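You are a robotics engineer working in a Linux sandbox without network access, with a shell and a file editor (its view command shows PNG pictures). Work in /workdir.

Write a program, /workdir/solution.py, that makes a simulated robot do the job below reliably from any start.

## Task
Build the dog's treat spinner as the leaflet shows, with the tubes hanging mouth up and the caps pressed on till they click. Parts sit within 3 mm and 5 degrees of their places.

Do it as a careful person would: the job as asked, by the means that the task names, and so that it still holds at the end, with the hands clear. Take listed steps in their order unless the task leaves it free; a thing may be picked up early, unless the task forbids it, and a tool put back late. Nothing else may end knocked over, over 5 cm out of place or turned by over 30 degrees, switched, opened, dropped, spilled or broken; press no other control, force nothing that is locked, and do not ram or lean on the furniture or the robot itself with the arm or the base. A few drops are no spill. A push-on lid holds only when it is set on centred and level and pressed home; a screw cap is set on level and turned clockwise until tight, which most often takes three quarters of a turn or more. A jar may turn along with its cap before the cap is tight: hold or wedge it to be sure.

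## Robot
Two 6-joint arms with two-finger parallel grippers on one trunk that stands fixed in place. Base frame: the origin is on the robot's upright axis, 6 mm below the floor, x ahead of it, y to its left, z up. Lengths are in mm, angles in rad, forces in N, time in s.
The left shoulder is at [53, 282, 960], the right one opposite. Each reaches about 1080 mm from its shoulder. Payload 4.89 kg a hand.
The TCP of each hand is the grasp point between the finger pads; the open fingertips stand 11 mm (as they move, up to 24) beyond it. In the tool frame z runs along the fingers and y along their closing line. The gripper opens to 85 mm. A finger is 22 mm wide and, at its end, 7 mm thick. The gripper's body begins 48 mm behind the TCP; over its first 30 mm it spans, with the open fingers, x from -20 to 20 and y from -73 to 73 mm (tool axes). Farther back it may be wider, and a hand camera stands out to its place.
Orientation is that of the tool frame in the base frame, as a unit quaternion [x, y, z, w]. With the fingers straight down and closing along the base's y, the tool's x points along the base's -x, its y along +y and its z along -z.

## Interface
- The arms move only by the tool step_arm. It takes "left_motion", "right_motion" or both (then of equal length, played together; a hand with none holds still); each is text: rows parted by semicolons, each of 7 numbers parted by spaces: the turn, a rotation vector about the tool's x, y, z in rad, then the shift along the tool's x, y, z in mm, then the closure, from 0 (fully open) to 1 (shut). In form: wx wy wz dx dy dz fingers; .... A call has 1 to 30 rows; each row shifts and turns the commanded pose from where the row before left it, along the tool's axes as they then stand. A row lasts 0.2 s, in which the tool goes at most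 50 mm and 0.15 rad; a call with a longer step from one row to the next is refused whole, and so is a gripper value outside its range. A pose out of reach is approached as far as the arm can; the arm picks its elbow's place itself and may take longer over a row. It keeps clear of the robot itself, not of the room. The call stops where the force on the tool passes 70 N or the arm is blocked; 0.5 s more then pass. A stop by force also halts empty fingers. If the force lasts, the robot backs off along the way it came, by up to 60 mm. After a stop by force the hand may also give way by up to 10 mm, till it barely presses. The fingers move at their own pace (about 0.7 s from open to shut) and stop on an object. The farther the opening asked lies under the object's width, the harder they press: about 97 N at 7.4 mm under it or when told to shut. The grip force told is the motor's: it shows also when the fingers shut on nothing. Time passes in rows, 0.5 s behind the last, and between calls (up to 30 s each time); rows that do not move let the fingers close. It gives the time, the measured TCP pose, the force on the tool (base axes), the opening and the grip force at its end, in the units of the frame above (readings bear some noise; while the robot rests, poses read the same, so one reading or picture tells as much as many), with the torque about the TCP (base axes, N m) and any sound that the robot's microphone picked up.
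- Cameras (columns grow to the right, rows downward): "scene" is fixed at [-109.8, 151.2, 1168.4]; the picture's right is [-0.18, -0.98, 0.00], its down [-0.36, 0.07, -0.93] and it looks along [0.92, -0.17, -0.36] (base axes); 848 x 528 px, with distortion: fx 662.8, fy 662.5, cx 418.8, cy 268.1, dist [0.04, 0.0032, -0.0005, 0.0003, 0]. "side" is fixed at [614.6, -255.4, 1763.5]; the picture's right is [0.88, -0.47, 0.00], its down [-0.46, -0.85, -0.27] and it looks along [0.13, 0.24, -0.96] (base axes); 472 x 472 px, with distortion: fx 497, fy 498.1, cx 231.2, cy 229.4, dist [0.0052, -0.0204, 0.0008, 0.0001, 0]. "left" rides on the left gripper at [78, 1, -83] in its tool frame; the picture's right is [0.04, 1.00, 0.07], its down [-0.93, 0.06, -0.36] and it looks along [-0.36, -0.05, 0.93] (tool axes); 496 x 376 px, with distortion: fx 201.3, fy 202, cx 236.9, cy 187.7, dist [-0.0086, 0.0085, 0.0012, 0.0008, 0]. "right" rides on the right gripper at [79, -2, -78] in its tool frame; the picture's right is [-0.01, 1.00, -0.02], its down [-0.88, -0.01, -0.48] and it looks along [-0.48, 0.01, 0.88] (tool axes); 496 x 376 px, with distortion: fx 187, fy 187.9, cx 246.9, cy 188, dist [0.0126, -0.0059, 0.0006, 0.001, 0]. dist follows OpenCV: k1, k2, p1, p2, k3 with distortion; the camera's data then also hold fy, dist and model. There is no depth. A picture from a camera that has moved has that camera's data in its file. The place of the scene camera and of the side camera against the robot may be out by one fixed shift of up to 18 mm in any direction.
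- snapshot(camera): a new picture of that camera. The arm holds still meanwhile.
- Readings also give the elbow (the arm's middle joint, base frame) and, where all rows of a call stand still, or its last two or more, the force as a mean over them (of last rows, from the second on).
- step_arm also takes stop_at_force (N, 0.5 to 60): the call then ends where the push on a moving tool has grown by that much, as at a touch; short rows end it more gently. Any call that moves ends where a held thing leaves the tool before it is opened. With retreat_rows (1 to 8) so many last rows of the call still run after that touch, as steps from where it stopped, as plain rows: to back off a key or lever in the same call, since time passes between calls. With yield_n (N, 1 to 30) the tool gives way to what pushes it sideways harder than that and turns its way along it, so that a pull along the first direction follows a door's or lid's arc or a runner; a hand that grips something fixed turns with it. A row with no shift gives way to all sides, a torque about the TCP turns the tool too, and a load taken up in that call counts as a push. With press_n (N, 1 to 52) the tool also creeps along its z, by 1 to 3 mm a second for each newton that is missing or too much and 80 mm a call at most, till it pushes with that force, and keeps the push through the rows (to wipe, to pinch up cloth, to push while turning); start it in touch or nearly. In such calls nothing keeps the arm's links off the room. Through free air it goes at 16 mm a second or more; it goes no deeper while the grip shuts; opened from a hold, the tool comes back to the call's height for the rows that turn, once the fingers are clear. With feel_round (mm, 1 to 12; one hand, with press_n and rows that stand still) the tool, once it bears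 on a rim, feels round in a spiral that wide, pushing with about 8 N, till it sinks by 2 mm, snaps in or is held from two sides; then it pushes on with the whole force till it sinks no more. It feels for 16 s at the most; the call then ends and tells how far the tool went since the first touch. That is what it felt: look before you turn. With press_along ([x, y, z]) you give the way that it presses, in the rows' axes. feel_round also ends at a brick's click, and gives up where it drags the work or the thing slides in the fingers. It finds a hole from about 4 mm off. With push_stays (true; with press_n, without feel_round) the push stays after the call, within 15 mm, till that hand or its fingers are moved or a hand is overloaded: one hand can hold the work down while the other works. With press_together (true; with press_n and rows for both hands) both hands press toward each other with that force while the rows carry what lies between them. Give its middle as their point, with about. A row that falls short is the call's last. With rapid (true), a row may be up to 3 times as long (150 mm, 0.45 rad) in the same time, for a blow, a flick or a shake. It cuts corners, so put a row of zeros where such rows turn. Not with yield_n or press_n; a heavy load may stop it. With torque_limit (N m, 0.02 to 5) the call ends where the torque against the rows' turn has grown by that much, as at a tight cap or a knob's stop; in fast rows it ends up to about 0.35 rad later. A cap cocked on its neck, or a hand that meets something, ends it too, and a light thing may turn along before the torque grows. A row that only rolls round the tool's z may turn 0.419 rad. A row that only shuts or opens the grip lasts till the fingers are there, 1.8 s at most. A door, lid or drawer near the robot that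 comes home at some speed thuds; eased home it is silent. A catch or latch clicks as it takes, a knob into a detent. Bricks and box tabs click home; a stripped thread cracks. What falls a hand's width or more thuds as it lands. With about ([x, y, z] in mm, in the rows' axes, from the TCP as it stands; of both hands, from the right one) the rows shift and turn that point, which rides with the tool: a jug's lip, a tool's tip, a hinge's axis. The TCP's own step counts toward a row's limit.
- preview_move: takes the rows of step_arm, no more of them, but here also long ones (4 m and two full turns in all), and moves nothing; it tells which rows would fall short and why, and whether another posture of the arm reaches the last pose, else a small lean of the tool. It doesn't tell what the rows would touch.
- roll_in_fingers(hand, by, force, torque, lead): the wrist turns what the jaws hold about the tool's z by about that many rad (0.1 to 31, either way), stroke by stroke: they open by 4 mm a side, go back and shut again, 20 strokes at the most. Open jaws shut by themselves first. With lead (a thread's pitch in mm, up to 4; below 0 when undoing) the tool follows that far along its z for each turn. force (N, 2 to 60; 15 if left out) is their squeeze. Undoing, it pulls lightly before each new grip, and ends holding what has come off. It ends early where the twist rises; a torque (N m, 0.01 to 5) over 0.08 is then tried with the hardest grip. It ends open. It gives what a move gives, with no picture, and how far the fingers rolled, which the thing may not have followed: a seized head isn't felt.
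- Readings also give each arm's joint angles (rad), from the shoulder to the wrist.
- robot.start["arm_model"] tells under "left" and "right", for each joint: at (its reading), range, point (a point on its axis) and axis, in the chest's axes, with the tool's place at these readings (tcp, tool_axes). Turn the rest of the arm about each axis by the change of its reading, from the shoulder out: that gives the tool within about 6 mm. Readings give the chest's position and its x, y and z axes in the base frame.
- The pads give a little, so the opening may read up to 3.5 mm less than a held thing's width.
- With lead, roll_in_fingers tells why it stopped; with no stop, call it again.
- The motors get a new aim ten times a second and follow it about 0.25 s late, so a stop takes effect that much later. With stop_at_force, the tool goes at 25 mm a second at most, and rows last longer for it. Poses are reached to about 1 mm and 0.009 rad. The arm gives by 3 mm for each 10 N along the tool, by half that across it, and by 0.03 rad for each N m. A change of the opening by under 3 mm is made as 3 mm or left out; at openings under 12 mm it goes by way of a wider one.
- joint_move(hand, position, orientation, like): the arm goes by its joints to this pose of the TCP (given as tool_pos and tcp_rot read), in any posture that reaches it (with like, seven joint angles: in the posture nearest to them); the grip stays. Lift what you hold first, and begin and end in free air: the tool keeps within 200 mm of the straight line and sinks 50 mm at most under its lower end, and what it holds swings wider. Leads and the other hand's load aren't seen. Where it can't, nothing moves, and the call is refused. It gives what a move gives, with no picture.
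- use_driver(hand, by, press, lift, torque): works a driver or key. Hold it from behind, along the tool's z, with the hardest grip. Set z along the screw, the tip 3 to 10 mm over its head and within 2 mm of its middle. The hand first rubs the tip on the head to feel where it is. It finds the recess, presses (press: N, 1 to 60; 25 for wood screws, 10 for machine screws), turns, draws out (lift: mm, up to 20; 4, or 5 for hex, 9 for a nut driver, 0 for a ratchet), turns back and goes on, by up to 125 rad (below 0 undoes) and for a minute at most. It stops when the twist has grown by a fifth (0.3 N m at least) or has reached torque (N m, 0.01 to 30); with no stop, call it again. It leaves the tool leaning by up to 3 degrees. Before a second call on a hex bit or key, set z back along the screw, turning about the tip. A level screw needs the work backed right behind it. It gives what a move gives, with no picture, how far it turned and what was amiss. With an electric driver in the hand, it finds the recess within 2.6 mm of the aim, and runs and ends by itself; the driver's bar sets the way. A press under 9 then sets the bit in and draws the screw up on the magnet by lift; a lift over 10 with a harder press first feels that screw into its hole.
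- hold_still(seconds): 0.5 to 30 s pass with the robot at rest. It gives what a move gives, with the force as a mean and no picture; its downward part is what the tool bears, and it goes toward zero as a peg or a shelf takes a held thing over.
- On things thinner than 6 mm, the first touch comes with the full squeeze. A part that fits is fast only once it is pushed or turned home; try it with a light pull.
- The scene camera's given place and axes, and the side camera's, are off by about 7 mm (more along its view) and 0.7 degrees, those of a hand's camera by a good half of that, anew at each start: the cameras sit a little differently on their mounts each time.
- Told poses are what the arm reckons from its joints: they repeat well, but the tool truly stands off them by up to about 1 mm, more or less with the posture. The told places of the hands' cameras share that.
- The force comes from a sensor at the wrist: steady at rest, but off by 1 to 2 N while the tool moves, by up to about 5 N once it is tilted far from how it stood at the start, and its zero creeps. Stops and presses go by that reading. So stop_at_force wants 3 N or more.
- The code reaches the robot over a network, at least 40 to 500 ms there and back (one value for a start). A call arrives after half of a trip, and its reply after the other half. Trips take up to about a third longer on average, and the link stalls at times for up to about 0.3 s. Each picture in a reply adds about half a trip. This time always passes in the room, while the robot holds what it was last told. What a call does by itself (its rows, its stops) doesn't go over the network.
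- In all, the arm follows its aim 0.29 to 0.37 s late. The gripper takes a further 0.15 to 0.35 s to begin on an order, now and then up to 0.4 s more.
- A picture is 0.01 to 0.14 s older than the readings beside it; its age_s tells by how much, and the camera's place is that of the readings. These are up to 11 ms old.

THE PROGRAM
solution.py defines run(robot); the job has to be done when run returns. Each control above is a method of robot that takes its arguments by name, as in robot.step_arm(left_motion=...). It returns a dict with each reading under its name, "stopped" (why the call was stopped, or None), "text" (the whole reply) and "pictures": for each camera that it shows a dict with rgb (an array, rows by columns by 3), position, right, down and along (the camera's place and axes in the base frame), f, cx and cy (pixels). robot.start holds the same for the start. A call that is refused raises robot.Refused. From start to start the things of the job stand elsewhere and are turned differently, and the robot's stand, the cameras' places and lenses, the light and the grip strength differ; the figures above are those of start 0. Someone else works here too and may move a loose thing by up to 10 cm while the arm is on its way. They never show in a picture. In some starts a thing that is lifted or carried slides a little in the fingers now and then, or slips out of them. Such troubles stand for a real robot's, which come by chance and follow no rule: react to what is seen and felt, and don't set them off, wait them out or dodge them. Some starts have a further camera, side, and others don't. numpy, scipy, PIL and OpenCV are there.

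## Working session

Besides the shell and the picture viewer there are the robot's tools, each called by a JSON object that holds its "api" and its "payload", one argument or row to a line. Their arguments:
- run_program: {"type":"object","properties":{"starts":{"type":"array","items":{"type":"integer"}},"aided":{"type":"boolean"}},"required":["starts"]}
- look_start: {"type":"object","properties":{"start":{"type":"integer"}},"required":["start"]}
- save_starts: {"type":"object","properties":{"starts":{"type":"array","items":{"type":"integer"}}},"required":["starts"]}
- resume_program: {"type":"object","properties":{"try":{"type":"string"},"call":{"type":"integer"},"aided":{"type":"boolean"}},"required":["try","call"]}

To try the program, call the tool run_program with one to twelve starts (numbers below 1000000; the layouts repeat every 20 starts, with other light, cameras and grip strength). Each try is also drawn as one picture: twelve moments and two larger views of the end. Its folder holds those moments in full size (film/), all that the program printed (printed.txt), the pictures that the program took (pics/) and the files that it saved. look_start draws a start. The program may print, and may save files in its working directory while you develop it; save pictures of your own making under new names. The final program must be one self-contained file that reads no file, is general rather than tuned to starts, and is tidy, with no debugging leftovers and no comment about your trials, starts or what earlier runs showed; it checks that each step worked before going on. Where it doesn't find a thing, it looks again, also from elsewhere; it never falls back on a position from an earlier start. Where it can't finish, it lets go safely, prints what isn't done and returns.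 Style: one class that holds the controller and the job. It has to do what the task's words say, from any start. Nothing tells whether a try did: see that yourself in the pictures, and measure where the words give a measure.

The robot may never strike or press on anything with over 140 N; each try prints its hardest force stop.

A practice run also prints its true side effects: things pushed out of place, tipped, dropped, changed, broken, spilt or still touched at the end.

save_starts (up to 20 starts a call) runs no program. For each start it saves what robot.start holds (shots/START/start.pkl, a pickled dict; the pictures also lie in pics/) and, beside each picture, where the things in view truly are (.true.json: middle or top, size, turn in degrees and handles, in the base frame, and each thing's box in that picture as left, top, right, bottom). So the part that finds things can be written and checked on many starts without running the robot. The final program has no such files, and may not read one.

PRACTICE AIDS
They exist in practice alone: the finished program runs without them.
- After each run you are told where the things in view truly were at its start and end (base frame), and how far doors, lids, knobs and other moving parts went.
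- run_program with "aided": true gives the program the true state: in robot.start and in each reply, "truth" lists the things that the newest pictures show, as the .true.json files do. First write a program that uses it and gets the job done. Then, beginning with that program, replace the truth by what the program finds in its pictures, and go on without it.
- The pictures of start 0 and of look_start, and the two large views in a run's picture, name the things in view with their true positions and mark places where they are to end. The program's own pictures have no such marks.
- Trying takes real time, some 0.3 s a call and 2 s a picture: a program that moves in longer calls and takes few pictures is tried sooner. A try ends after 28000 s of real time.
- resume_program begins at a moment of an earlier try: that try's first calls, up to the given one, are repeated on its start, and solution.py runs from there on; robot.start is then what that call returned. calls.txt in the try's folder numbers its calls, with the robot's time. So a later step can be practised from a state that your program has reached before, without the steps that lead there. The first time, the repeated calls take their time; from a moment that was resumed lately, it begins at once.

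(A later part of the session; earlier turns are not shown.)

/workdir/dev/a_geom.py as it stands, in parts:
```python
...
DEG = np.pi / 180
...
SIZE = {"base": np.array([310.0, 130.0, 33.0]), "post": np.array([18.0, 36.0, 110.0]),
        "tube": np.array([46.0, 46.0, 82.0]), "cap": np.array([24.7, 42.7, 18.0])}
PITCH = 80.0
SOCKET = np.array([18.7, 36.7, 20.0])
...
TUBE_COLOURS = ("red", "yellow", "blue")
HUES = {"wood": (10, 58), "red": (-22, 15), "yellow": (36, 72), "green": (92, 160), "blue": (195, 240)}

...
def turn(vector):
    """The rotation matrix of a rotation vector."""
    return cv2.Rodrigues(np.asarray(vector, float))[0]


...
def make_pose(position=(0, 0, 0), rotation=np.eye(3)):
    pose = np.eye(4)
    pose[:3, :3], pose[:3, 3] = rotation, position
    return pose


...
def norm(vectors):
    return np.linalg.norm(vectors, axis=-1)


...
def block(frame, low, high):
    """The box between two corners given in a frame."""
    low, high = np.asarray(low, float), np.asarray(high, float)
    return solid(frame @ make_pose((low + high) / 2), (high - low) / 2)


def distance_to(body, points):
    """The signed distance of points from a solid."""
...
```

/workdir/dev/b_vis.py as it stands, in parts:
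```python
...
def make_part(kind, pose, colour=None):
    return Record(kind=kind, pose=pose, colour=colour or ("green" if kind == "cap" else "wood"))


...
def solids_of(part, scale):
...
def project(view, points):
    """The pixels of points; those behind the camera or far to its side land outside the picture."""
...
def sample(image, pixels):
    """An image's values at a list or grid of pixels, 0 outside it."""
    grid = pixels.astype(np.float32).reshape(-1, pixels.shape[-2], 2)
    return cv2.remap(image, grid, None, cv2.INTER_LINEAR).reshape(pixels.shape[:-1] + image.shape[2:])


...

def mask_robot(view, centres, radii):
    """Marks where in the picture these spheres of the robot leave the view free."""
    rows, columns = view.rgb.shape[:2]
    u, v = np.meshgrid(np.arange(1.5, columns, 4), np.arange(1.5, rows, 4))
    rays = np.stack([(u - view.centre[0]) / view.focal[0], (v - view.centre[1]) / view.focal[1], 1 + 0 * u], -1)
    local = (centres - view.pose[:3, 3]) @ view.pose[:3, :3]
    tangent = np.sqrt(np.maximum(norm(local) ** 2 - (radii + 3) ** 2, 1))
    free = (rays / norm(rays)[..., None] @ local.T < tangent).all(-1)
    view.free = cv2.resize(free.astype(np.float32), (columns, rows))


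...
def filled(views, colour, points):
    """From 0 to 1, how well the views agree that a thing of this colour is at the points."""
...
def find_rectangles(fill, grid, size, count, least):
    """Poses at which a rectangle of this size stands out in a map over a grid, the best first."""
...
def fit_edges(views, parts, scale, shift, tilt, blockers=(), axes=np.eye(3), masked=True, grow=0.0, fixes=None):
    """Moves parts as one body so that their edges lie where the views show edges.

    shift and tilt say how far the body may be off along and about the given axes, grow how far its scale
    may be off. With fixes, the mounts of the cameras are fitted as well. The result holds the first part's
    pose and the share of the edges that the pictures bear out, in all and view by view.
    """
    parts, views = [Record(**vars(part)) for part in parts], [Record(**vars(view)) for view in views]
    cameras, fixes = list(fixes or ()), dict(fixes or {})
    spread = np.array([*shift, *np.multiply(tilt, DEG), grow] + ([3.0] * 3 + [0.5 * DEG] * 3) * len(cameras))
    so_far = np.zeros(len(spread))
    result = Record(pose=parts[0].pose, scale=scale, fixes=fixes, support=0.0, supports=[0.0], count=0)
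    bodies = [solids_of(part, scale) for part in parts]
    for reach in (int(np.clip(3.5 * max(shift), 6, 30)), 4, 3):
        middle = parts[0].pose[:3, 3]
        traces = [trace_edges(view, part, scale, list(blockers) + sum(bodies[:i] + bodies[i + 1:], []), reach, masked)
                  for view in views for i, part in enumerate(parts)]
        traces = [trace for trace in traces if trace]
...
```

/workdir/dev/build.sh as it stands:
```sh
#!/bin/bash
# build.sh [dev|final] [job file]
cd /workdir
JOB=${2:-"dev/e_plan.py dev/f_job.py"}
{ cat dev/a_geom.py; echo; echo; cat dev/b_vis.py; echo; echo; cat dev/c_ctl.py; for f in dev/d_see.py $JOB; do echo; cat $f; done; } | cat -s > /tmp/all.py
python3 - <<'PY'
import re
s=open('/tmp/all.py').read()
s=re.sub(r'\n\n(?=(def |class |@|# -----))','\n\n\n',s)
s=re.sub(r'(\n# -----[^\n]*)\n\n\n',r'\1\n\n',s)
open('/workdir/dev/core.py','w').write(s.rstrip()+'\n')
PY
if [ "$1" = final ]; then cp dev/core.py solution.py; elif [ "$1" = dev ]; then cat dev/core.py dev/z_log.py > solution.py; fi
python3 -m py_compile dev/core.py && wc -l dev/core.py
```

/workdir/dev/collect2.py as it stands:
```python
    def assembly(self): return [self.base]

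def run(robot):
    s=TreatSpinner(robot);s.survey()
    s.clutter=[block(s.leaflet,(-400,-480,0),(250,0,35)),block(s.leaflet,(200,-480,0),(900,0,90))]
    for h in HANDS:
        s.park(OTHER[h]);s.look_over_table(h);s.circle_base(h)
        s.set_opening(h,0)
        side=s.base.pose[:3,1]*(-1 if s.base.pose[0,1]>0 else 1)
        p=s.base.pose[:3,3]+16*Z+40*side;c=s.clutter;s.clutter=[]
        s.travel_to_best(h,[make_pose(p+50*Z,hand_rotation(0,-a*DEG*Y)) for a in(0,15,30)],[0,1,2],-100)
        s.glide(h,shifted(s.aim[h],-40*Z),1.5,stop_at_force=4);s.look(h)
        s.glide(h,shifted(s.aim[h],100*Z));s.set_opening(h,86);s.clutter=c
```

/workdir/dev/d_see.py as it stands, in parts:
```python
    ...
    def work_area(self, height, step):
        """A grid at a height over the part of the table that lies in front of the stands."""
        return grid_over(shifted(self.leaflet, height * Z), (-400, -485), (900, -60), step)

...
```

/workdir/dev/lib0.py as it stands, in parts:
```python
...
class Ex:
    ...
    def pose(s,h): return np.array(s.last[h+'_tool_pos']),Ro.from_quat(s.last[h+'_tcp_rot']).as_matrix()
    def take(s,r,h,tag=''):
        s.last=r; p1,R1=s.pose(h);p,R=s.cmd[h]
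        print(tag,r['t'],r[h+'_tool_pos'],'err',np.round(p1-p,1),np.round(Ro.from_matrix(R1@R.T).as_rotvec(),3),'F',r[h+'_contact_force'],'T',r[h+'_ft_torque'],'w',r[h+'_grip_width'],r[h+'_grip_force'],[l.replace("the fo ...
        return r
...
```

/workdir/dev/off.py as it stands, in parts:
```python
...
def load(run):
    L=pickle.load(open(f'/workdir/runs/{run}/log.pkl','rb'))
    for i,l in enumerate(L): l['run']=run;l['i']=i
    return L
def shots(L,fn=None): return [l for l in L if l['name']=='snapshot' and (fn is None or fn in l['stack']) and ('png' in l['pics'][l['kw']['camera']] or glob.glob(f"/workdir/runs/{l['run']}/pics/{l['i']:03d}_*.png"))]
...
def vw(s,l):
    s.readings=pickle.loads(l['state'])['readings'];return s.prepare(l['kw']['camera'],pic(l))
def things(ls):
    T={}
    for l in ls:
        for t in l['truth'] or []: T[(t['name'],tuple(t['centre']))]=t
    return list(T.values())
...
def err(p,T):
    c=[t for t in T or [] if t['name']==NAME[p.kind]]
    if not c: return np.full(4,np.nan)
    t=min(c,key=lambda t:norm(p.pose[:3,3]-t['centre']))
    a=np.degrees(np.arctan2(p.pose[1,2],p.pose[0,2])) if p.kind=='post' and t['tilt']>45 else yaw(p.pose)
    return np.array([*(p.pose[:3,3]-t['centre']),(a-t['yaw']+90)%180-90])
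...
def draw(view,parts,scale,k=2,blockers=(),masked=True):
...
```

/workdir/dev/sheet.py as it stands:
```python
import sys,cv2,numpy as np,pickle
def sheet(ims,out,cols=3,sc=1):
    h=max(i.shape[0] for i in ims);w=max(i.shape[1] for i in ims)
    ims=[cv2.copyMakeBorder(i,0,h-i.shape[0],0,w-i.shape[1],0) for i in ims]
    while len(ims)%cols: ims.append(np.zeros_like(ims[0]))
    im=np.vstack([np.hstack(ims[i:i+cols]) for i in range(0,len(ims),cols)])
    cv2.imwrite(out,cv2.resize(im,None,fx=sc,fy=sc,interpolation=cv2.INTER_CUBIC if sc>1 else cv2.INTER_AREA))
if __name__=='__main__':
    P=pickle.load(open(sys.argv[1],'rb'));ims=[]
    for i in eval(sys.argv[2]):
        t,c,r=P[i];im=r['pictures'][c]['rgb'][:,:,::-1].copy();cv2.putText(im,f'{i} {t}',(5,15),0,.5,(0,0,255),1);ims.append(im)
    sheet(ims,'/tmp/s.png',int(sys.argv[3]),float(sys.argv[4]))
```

View /tmp/s.png

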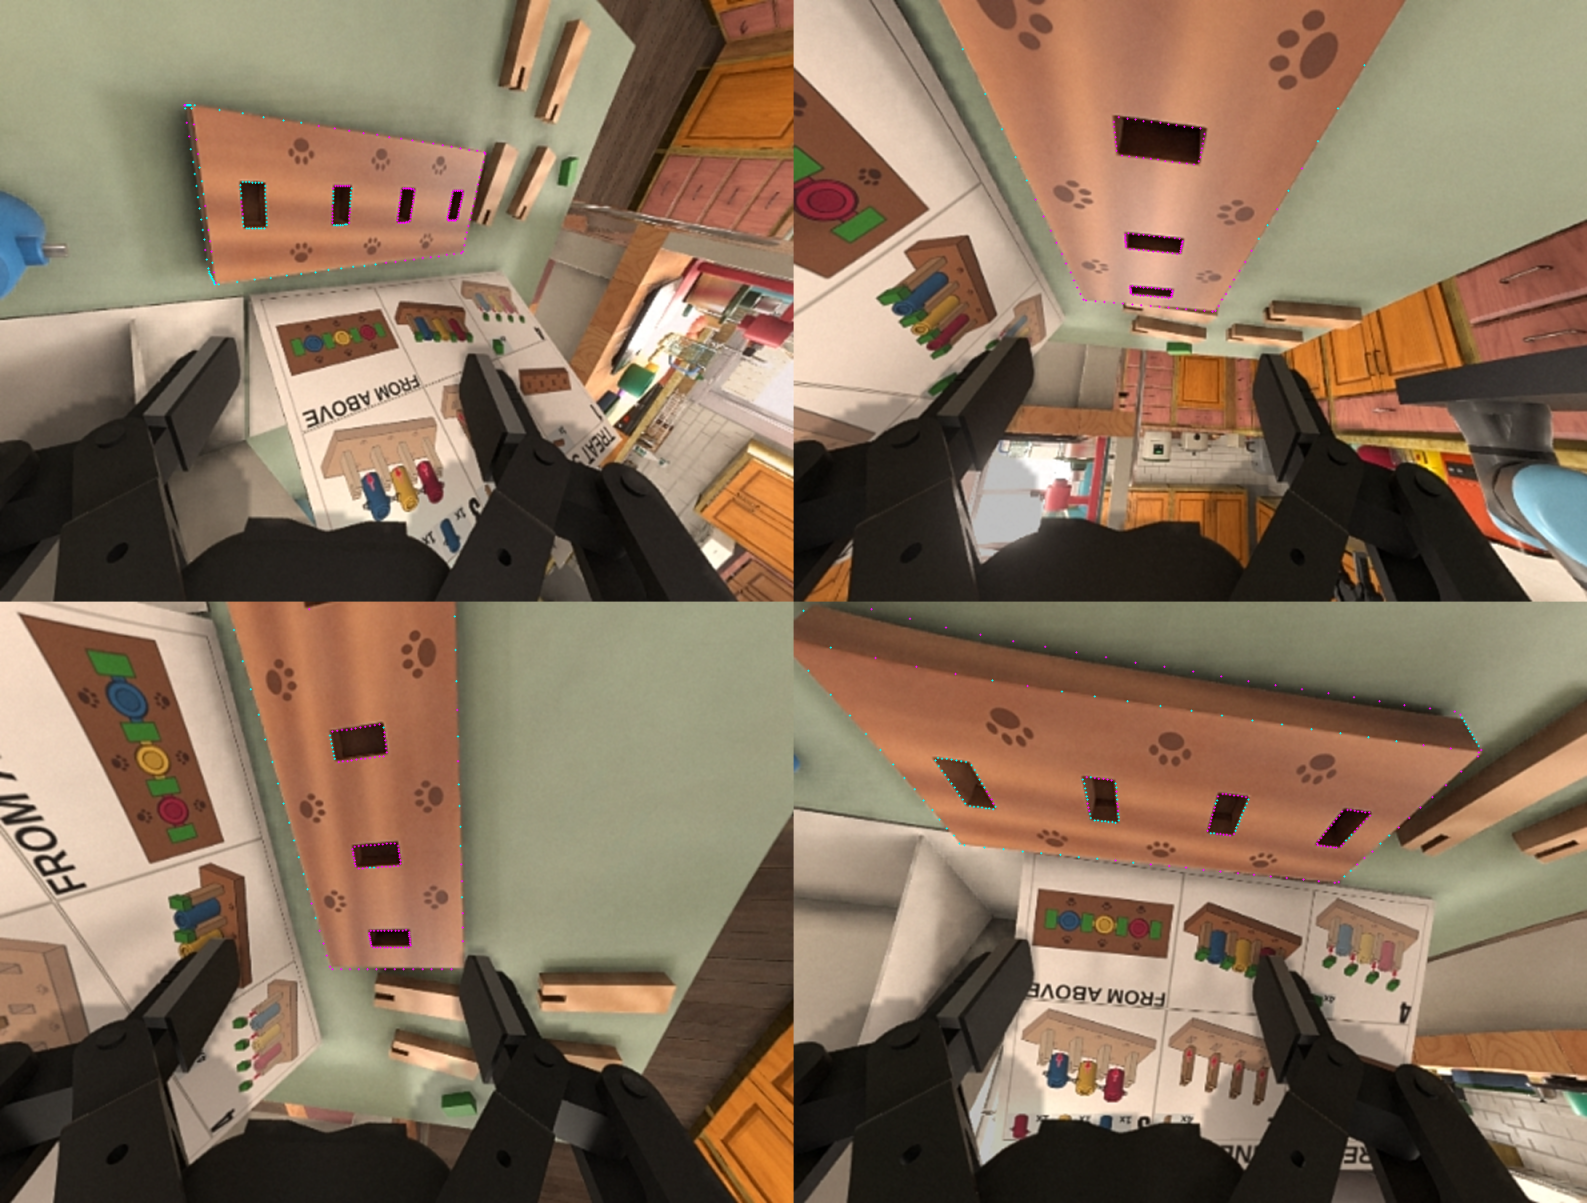

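```bash
cd /workdir/dev && python3 - <<'EOF'
s=open('a_geom.py').read()
s=s.replace('HUES = {"wood": (10, 58), "red": (-22, 15), "yellow": (36, 72), "green": (92, 160), "blue": (195, 240)}',
'HUES = {"wood": (-22, 62), "red": (-40, 18), "yellow": (31, 76), "green": (88, 168), "blue": (185, 250)}\n'
'REST = {"post": np.array([[0.0, 0, 1], [0, 1, 0], [-1, 0, 0]]), "tube": np.eye(3), "cap": np.eye(3)}')
s=s.replace("PITCH = 80.0","PITCH = 80.05")
open('a_geom.py','w').write(s)
s=open('b_vis.py').read()
s=s.replace("([3.0] * 3 + [0.5 * DEG] * 3)","([2.5, 2.5, 6] + [0.4 * DEG] * 3)")
s=s.replace('''def mask_robot(''','''def nearest_views(views, point, count):
    """The views that show a point from closest by."""
    showing = [view for view in views if sample(view.free, project(view, point[None]))[0] > 0.9]
    return sorted(showing, key=lambda view: norm(view.pose[:3, 3] - point))[:count]


def mask_robot(''')
open('b_vis.py','w').write(s)
s=open('d_see.py').read()
s+='''
    def find_resting(self, views, kind, colour):
        """The parts of a kind that lie on the table the usual way."""
        size = np.abs(REST[kind] @ SIZE[kind]) * self.scale
        grid = self.work_area(size[2] - 3, 3)
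        fill = filled(views, colour, grid) * (distance_to(self.over_base(), grid) > 3)
        parts = []
        for top in find_rectangles(fill, grid, size[:2], 7, 0.25):
            middle = np.array([*top[:2, 3], self.table + size[2] / 2])
            near = nearest_views(views, middle, 4)
            fits = [fit_edges(near, [make_part(kind, make_pose(middle, turn(yaw * DEG * Z) @ top[:3, :3] @ REST[kind]),
                                               colour)], self.scale, (2.5, 2.5, 0), (0, 0, 6), solids_of(self.base, self.scale))
                    for yaw in {"post": (0, 180), "tube": range(0, 180, 20), "cap": (0,)}[kind]]
            best = max(fits, key=lambda fit: fit.support)
            parts.append((make_part(kind, best.pose, colour), best, sorted([f.support for f in fits])))
        return parts

    def over_base(self):
        """The room that the base and all its parts take."""
        half = SIZE["base"] * self.scale / 2
        return block(self.base.pose, -half, half + 130 * Z)
'''
open('d_see.py','w').write(s)
EOF
./build.sh none dev/collect2.py; python3 t5.py | grep -A2 007 | grep -v -e per -e '--'
cat > t8.py <<'EOF'
from off import *
for r in sorted(glob.glob('/workdir/runs/007*')):
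    r=r.split('/')[-1];L=load(r);s=pickle.load(open(f'/tmp/{r}.pkl','rb'));s.leaflet[2,3]=s.table
    S=shots(L,'look_over_table')+(shots(L,'circle_base') if len(sys.argv)>1 else []);V=[vw(s,l) for l in S];T=things(S);t=time.time();print(r)
    for k,c in (('post','wood'),('cap','green'),*[('tube',c) for c in TUBE_COLOURS]):
        print('  ',c,' | '.join(f"{np.round(err(p,T)[[0,1,3]],1)} {f.support:.2f}/{sp[0]:.2f}" for p,f,sp in s.find_resting(V,k,c)))
    print(time.time()-t)
EOF
python3 t8.py
```

```text
883 dev/core.py
007_start1 [ 0.38  0.43 -0.07 -0.16] len 301.8 [302.0, 127.0, 32.0] 0.8 top 772.0 [772.9 772.8] [740.0, 772.0] 739.9 1.3
    [0.76 0.75 0.83 0.8  0.87 0.8  0.76 0.71 0.81 0.81 0.86 0.83] [ 0.87  0.8  -3.97 -0.19  0.1  -0.13] [-1.18  1.37 -3.88 -0.3   0.22 -0.28]
007_start10 [-1.08  0.06 -0.6   0.13] len 297.4 [298.0, 125.0, 32.0] 0.76 top 779.2 [779.6  780.16] [748.0, 780.0] 747.6 1.2
    [0.74 0.82 0.81 0.77 0.81 0.76 0.75 0.56 0.78 0.77 0.76 0.74] [ 0.61  2.32 -2.9   0.1  -0.19  0.09] [ 2.07  3.34  1.76  0.11  0.1  -0.38]
007_start12 [-0.04  0.14 -0.81  0.02] len 299.2 [299.0, 125.0, 32.0] 0.74 top 769.1 [769.5  770.18] [738.0, 770.0] 737.3 1.2
    [0.74 0.79 0.82 0.73 0.73 0.8  0.71 0.51 0.69 0.74 0.81 0.78] [  2.77   1.24 -11.71  -0.45  -0.18  -0.11] [ 0.03  2.59 -2.65 -0.35  0.15 -0.5 ]
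007_start14 [-0.    0.24 -0.18 -0.43] len 328.1 [327.0, 137.0, 35.0] 0.79 top 771.3 [772.38 772.5 ] [737.0, 772.0] 736.4 1.2
    [0.85 0.82 0.8  0.74 0.78 0.85 0.75 0.7  0.77 0.75 0.77 0.82] [-2.6  -0.12 12.43 -0.1   0.25 -0.37] [-0.34  2.85 -0.56 -0.48 -0.02 -0.32]
007_start3 [ 0.72  0.33 -0.22  0.28] len 304.3 [305.0, 128.0, 32.0] 0.76 top 768.0 [769.06 768.96] [736.0, 768.0] 735.6 1.2
    [0.76 0.82 0.83 0.71 0.78 0.73 0.75 0.63 0.74 0.77 0.74 0.8 ] [ 0.89  0.15  1.68  0.25 -0.31  0.29] [ 0.16  0.54  0.51  0.43 -0.06 -0.02]
007_start7 [-0.34  1.19 -0.06 -0.21] len 307.9 [308.0, 129.0, 33.0] 0.7 top 775.3 [774.26 776.  ] [743.0, 775.0] 742.6 1.2
    [0.7  0.69 0.73 0.57 0.73 0.52 0.81 0.58 0.74 0.73 0.77 0.7 ] [-0.94  3.35 -0.37 -0.01  0.34  0.23] [-1.21  1.45 -1.64  0.31 -0.39 -0.32]
007_start1
   wood [ 0.7  0.2 -0.3] 0.77/0.58 | [0.6 0.7 0.2] 0.72/0.58 | [ 0.4  0.5 -0.2] 0.73/0.55 | [-0.7  0.4  0.2] 0.72/0.57 | [155.9 -58.   88.9] 0.28/0.28 | [ -98.7 -442.9   87.6] 0.10/0.08 | [ -97.7 -805.4   57.4] 0.15/0.10
   green [0.5 0.8 1.4] 0.70/0.70 | [-0.4  0.7 -0.2] 0.77/0.77 | [ 1.  -0.2  0.1] 0.58/0.58 | [1.5 0.1 0.2] 0.87/0.87 | [  55.1 -206.6  -72.2] 0.37/0.37 | [  96.5 -183.4  -79.3] 0.19/0.19
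   red [0.8 1.3 1.3] 0.54/0.40 | [ 82.  422.  -69.8] 0.09/0.08 | [ 83.3 134.6  -9. ] 0.05/0.04
   yellow [-0.1 -0.2  0.3] 0.53/0.33 | [-215.4  363.    12.5] 0.09/0.07 | [-69.8 269.9  67. ] 0.08/0.07 | [-106.5  267.   -84.3] 0.07/0.05 | [  32.4 -302.5   16.2] 0.07/0.06 | [ 91.3 249.1  69.3] 0.14/0.11 | [ -51.1 -391.9  -73.6] 0.08/0.04
   blue [-0.1  0.3 -0.8] 0.54/0.44 | [ -31.8 -242.3   23.8] 0.18/0.15 | [105.9 207.7  56.6] 0.06/0.05
3.768902063369751
007_start10
   wood [-0.4 -0.4 -0.5] 0.80/0.61 | [-0.8 -0.7 -0.4] 0.75/0.61 | [-0.2 -0.6  0.5] 0.73/0.58 | [-0.2 -0.1  0.3] 0.59/0.46 | [ -56.2 -869.3   77.1] 0.21/0.21 | [ -43.5 -921.6  -12.7] 0.12/0.12 | [  -6.5 -842.7   -8.4] 0.21/0.20
   green [ 0.5 -0.7 -1.2] 0.80/0.80 | [-0.5  0.6  0.6] 0.77/0.77 | [-1.   0.2 -0.2] 0.71/0.71 | [-1.3  0.6  0.3] 0.73/0.73 | [ 97.  -91.9  35.8] 0.39/0.39 | [ 103.4 -117.6   28.7] 0.33/0.33 | [140.2 -94.6 -55.7] 0.26/0.26
   red [ 0.1 -0.4  0.5] 0.51/0.41 | [131.9 399.9 -67.3] 0.09/0.05 | [124.7 536.   84.8] 0.13/0.08
   yellow [-1.1 -0.9  0.4] 0.46/0.37 | [137.5 348.2  87.3] 0.10/0.09 | [ 93.2 239.6  72.6] 0.09/0.07 | [-40.1  78.2  20.6] 0.03/0.02 | [105.3 495.2  61.6] 0.08/0.07
   blue [ 0.1  0.4 -0.1] 0.51/0.37 | [121.4 347.6  52. ] 0.05/0.03
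3.2720954418182373
007_start12
   wood [nan nan nan] 0.76/0.58 | [nan nan nan] 0.78/0.62 | [nan nan nan] 0.73/0.59 | [nan nan nan] 0.58/0.46 | [nan nan nan] 0.09/0.04 | [nan nan nan] 0.29/0.24 | [nan nan nan] 0.30/0.29
   green [nan nan nan] 0.66/0.66 | [nan nan nan] 0.66/0.66 | [nan nan nan] 0.76/0.76 | [nan nan nan] 0.73/0.73 | [nan nan nan] 0.35/0.35 | [nan nan nan] 0.23/0.23 | [nan nan nan] 0.26/0.26
   red [nan nan nan] 0.19/0.14 | [nan nan nan] 0.09/0.07 | [nan nan nan] 0.10/0.06 | [nan nan nan] 0.07/0.05 | [nan nan nan] 0.14/0.09 | [nan nan nan] 0.15/0.12 | [nan nan nan] 0.11/0.07
   yellow [nan nan nan] 0.53/0.42 | [nan nan nan] 0.05/0.04
   blue [nan nan nan] 0.51/0.39 | [nan nan nan] 0.05/0.04
4.0969460010528564
007_start14
   wood [ 0.2  1.1 -0.3] 0.70/0.56 | [-0.5  0.2  0.2] 0.61/0.52 | [-0.6  1.   0.1] 0.66/0.56 | [-0.4  0.4  0.4] 0.63/0.51 | [ -82.3 -874.2   78.6] 0.35/0.34 | [  56.6 -537.3  -26. ] 0.22/0.20 | [ -39.  -844.7  -12.3] 0.23/0.22
   green [-0.3  0.1 -0.2] 0.75/0.75 | [-0.8  1.1  0.1] 0.82/0.82 | [0.2 0.6 0.2] 0.77/0.77 | [-0.1  1.2 -0.4] 0.80/0.80 | [ -17.8 -167.1   15.6] 0.43/0.43 | [ -20.3 -193.3    3.5] 0.29/0.29 | [  21.5 -184.5  -74.4] 0.30/0.30
   red [ 0.2 -0.1 -0.1] 0.53/0.40 | [246.3 305.5 -25.3] 0.05/0.04 | [230.1 449.5   1.9] 0.06/0.04
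   yellow [-0.  -0.4 -0.1] 0.48/0.31 | [ 79.9 473.1   6.3] 0.13/0.09 | [ 37.6 402.7  15. ] 0.10/0.07 | [-84.8 380.7  14.3] 0.11/0.07 | [ 69.9 406.8   4.5] 0.12/0.08 | [ 110.7 -394.2  -49.7] 0.03/0.02 | [ 126.1 -326.4  -12.5] 0.06/0.04
   blue [-0.7  0.9  1.4] 0.54/0.42
3.670923948287964
007_start3
   wood [ 0.9  0.6 -0.2] 0.75/0.56 | [ 0.4  0.  -0.1] 0.75/0.58 | [ 0.6  0.2 -0.3] 0.77/0.58 | [0.4 0.5 0.2] 0.76/0.61 | [ -76.8 -543.2  -70.2] 0.14/0.08 | [127.6 -35.9  84.3] 0.22/0.17 | [ -62.3 -907.6   86.9] 0.12/0.10
   green [ 0.9 -0.2 -1.3] 0.75/0.75 | [ 0.2 -0.2  0.4] 0.85/0.85 | [ 0.4  0.  -0.6] 0.66/0.66 | [ 0.   0.6 -0.4] 0.70/0.70 | [  73.8 -314.7  -70.2] 0.28/0.28 | [  72.4 -338.5  -73. ] 0.28/0.28 | [ 107.  -336.8   23.8] 0.24/0.24
   red [ 0.1 -0.5  0.5] 0.45/0.35 | [ 84.5 515.   76.8] 0.18/0.13 | [-60.5 440.2 -90. ] 0.05/0.03 | [ 85.6 380.7  17.1] 0.11/0.08 | [-98.1 396.2  46.1] 0.07/0.05
   yellow [ 0.6 -0.2 -0.8] 0.48/0.37 | [ 83.  268.3 -17.4] 0.07/0.04 | [115.6 417.6  48.7] 0.06/0.05 | [-92.9 771.8  34.6] 0.07/0.04
   blue [0.1 0.6 0. ] 0.40/0.31 | [101.4 374.5  82.8] 0.07/0.04
3.758283853530884
007_start7
   wood [-0.   0.4  0.4] 0.79/0.58 | [-0.6  1.  -0.1] 0.71/0.57 | [ 0.  -0.   0.1] 0.75/0.55 | [-0.5  1.  -0.3] 0.68/0.53 | [ -46.8 -855.3  -64.2] 0.25/0.17 | [ -95.3 -833.6   22.6] 0.24/0.23 | [-203.9 -910.9  -66.1] 0.10/0.09
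   green [-0.3 -0.3  0.1] 0.78/0.78 | [-0.4  0.3 -0.2] 0.79/0.79 | [-0.4  0.5 -0. ] 0.70/0.70 | [-0.4  0.2  0.2] 0.78/0.78 | [ 173.8 -204.2   73.7] 0.38/0.38 | [ 204.6 -240.   -10.1] 0.21/0.21
   red [0.3 1.3 0.7] 0.44/0.34 | [107.4 465.8  31.7] 0.15/0.11 | [-26.  56.   7.] 0.07/0.05 | [145.9 309.3 -69.6] 0.08/0.04
   yellow [0.1 1.5 1.2] 0.52/0.43 | [116.7 251.7 -36.5] 0.05/0.04 | [147.3 385.1 -18.1] 0.05/0.04 | [135.5 533.1 -85.4] 0.08/0.05
   blue [-0.4  0.7 -0.2] 0.54/0.36
3.1800389289855957
```

```bash
cd /workdir/dev && cat > t6.py <<'EOF'
from off import *
r='007_start12';L=load(r);s=pickle.load(open(f'/tmp/{r}.pkl','rb'));s.leaflet[2,3]=s.table
S=shots(L,'look_over_table');V=[vw(s,l) for l in S]
P=[s.find_resting(V,'tube',c)[0][0] for c in ('yellow','blue')]
ims=[draw(V[3],P,s.scale)]
def crop(v,p,k=8,raw=False):
    c=project(v,p.pose[:3,3][None])[0]*k;im=draw(v,[] if raw else [p],s.scale,k);return cv2.getRectSubPix(im,(496,752),tuple(map(float,c)))
ims.append(np.hstack([crop(V[3],p) for p in P]))
Q=pickle.load(open('/workdir/runs/005_start18/pics.pkl','rb'))
print([(i,q[0],q[1]) for i,q in enumerate(Q)])
for i in [i for i,q in enumerate(Q) if q[0].startswith('tube') and q[1]=='right'][:2]:
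    ims.append(cv2.resize(Q[i][2]['pictures']['right']['rgb'][:,:,::-1],None,fx=2,fy=2,interpolation=cv2.INTER_CUBIC))
sheet(ims,'/tmp/s.png',2,.8)
EOF
python3 t6.py
```

```text
[(0, '', 'side'), (1, '', 'side'), (2, '', 'side'), (3, '', 'side'), (4, 'above', 'left'), (5, 'above', 'left'), (6, 'in', 'left'), (7, 'feel', 'left'), (8, 'in', 'left'), (9, 'press', 'left'), (10, '', 'side'), (11, '', 'side'), (12, '', 'side'), (13, '', 'side'), (14, '', 'side'), (15, 'above', 'left'), (16, 'above', 'left'), (17, 'in', 'left'), (18, 'feel', 'left'), (19, 'in', 'left'), (20, 'press', 'left'), (21, '', 'side'), (22, '', 'side'), (23, '', 'side'), (24, '', 'side'), (25, 'tube', 'right'), (26, 'tube', 'right'), (27, 'tube', 'right'), (28, 'tube in', 'right'), (29, 'tube', 'right'), (30, '', 'side'), (31, '', 'side'), (32, '', 'side'), (33, 'cap', 'right'), (34, 'cap', 'right'), (35, 'cap in', 'right'), (36, 'cap in', 'right'), (37, 'cap in', 'right'), (38, 'cap in', 'right'), (39, 'cap done', 'right'), (40, '', 'side'), (41, '', 'side'), (42, '', 'side'), (43, '', 'side'), (44, 'cap', 'right'), (45, 'cap', 'right'), (46, 'cap in', 'right'), (47, 'cap in', 'right'), (48, 'cap in', 'right'), (49, 'cap done', 'right'), (50, '', 'side'), (51, '', 'scene')]
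```

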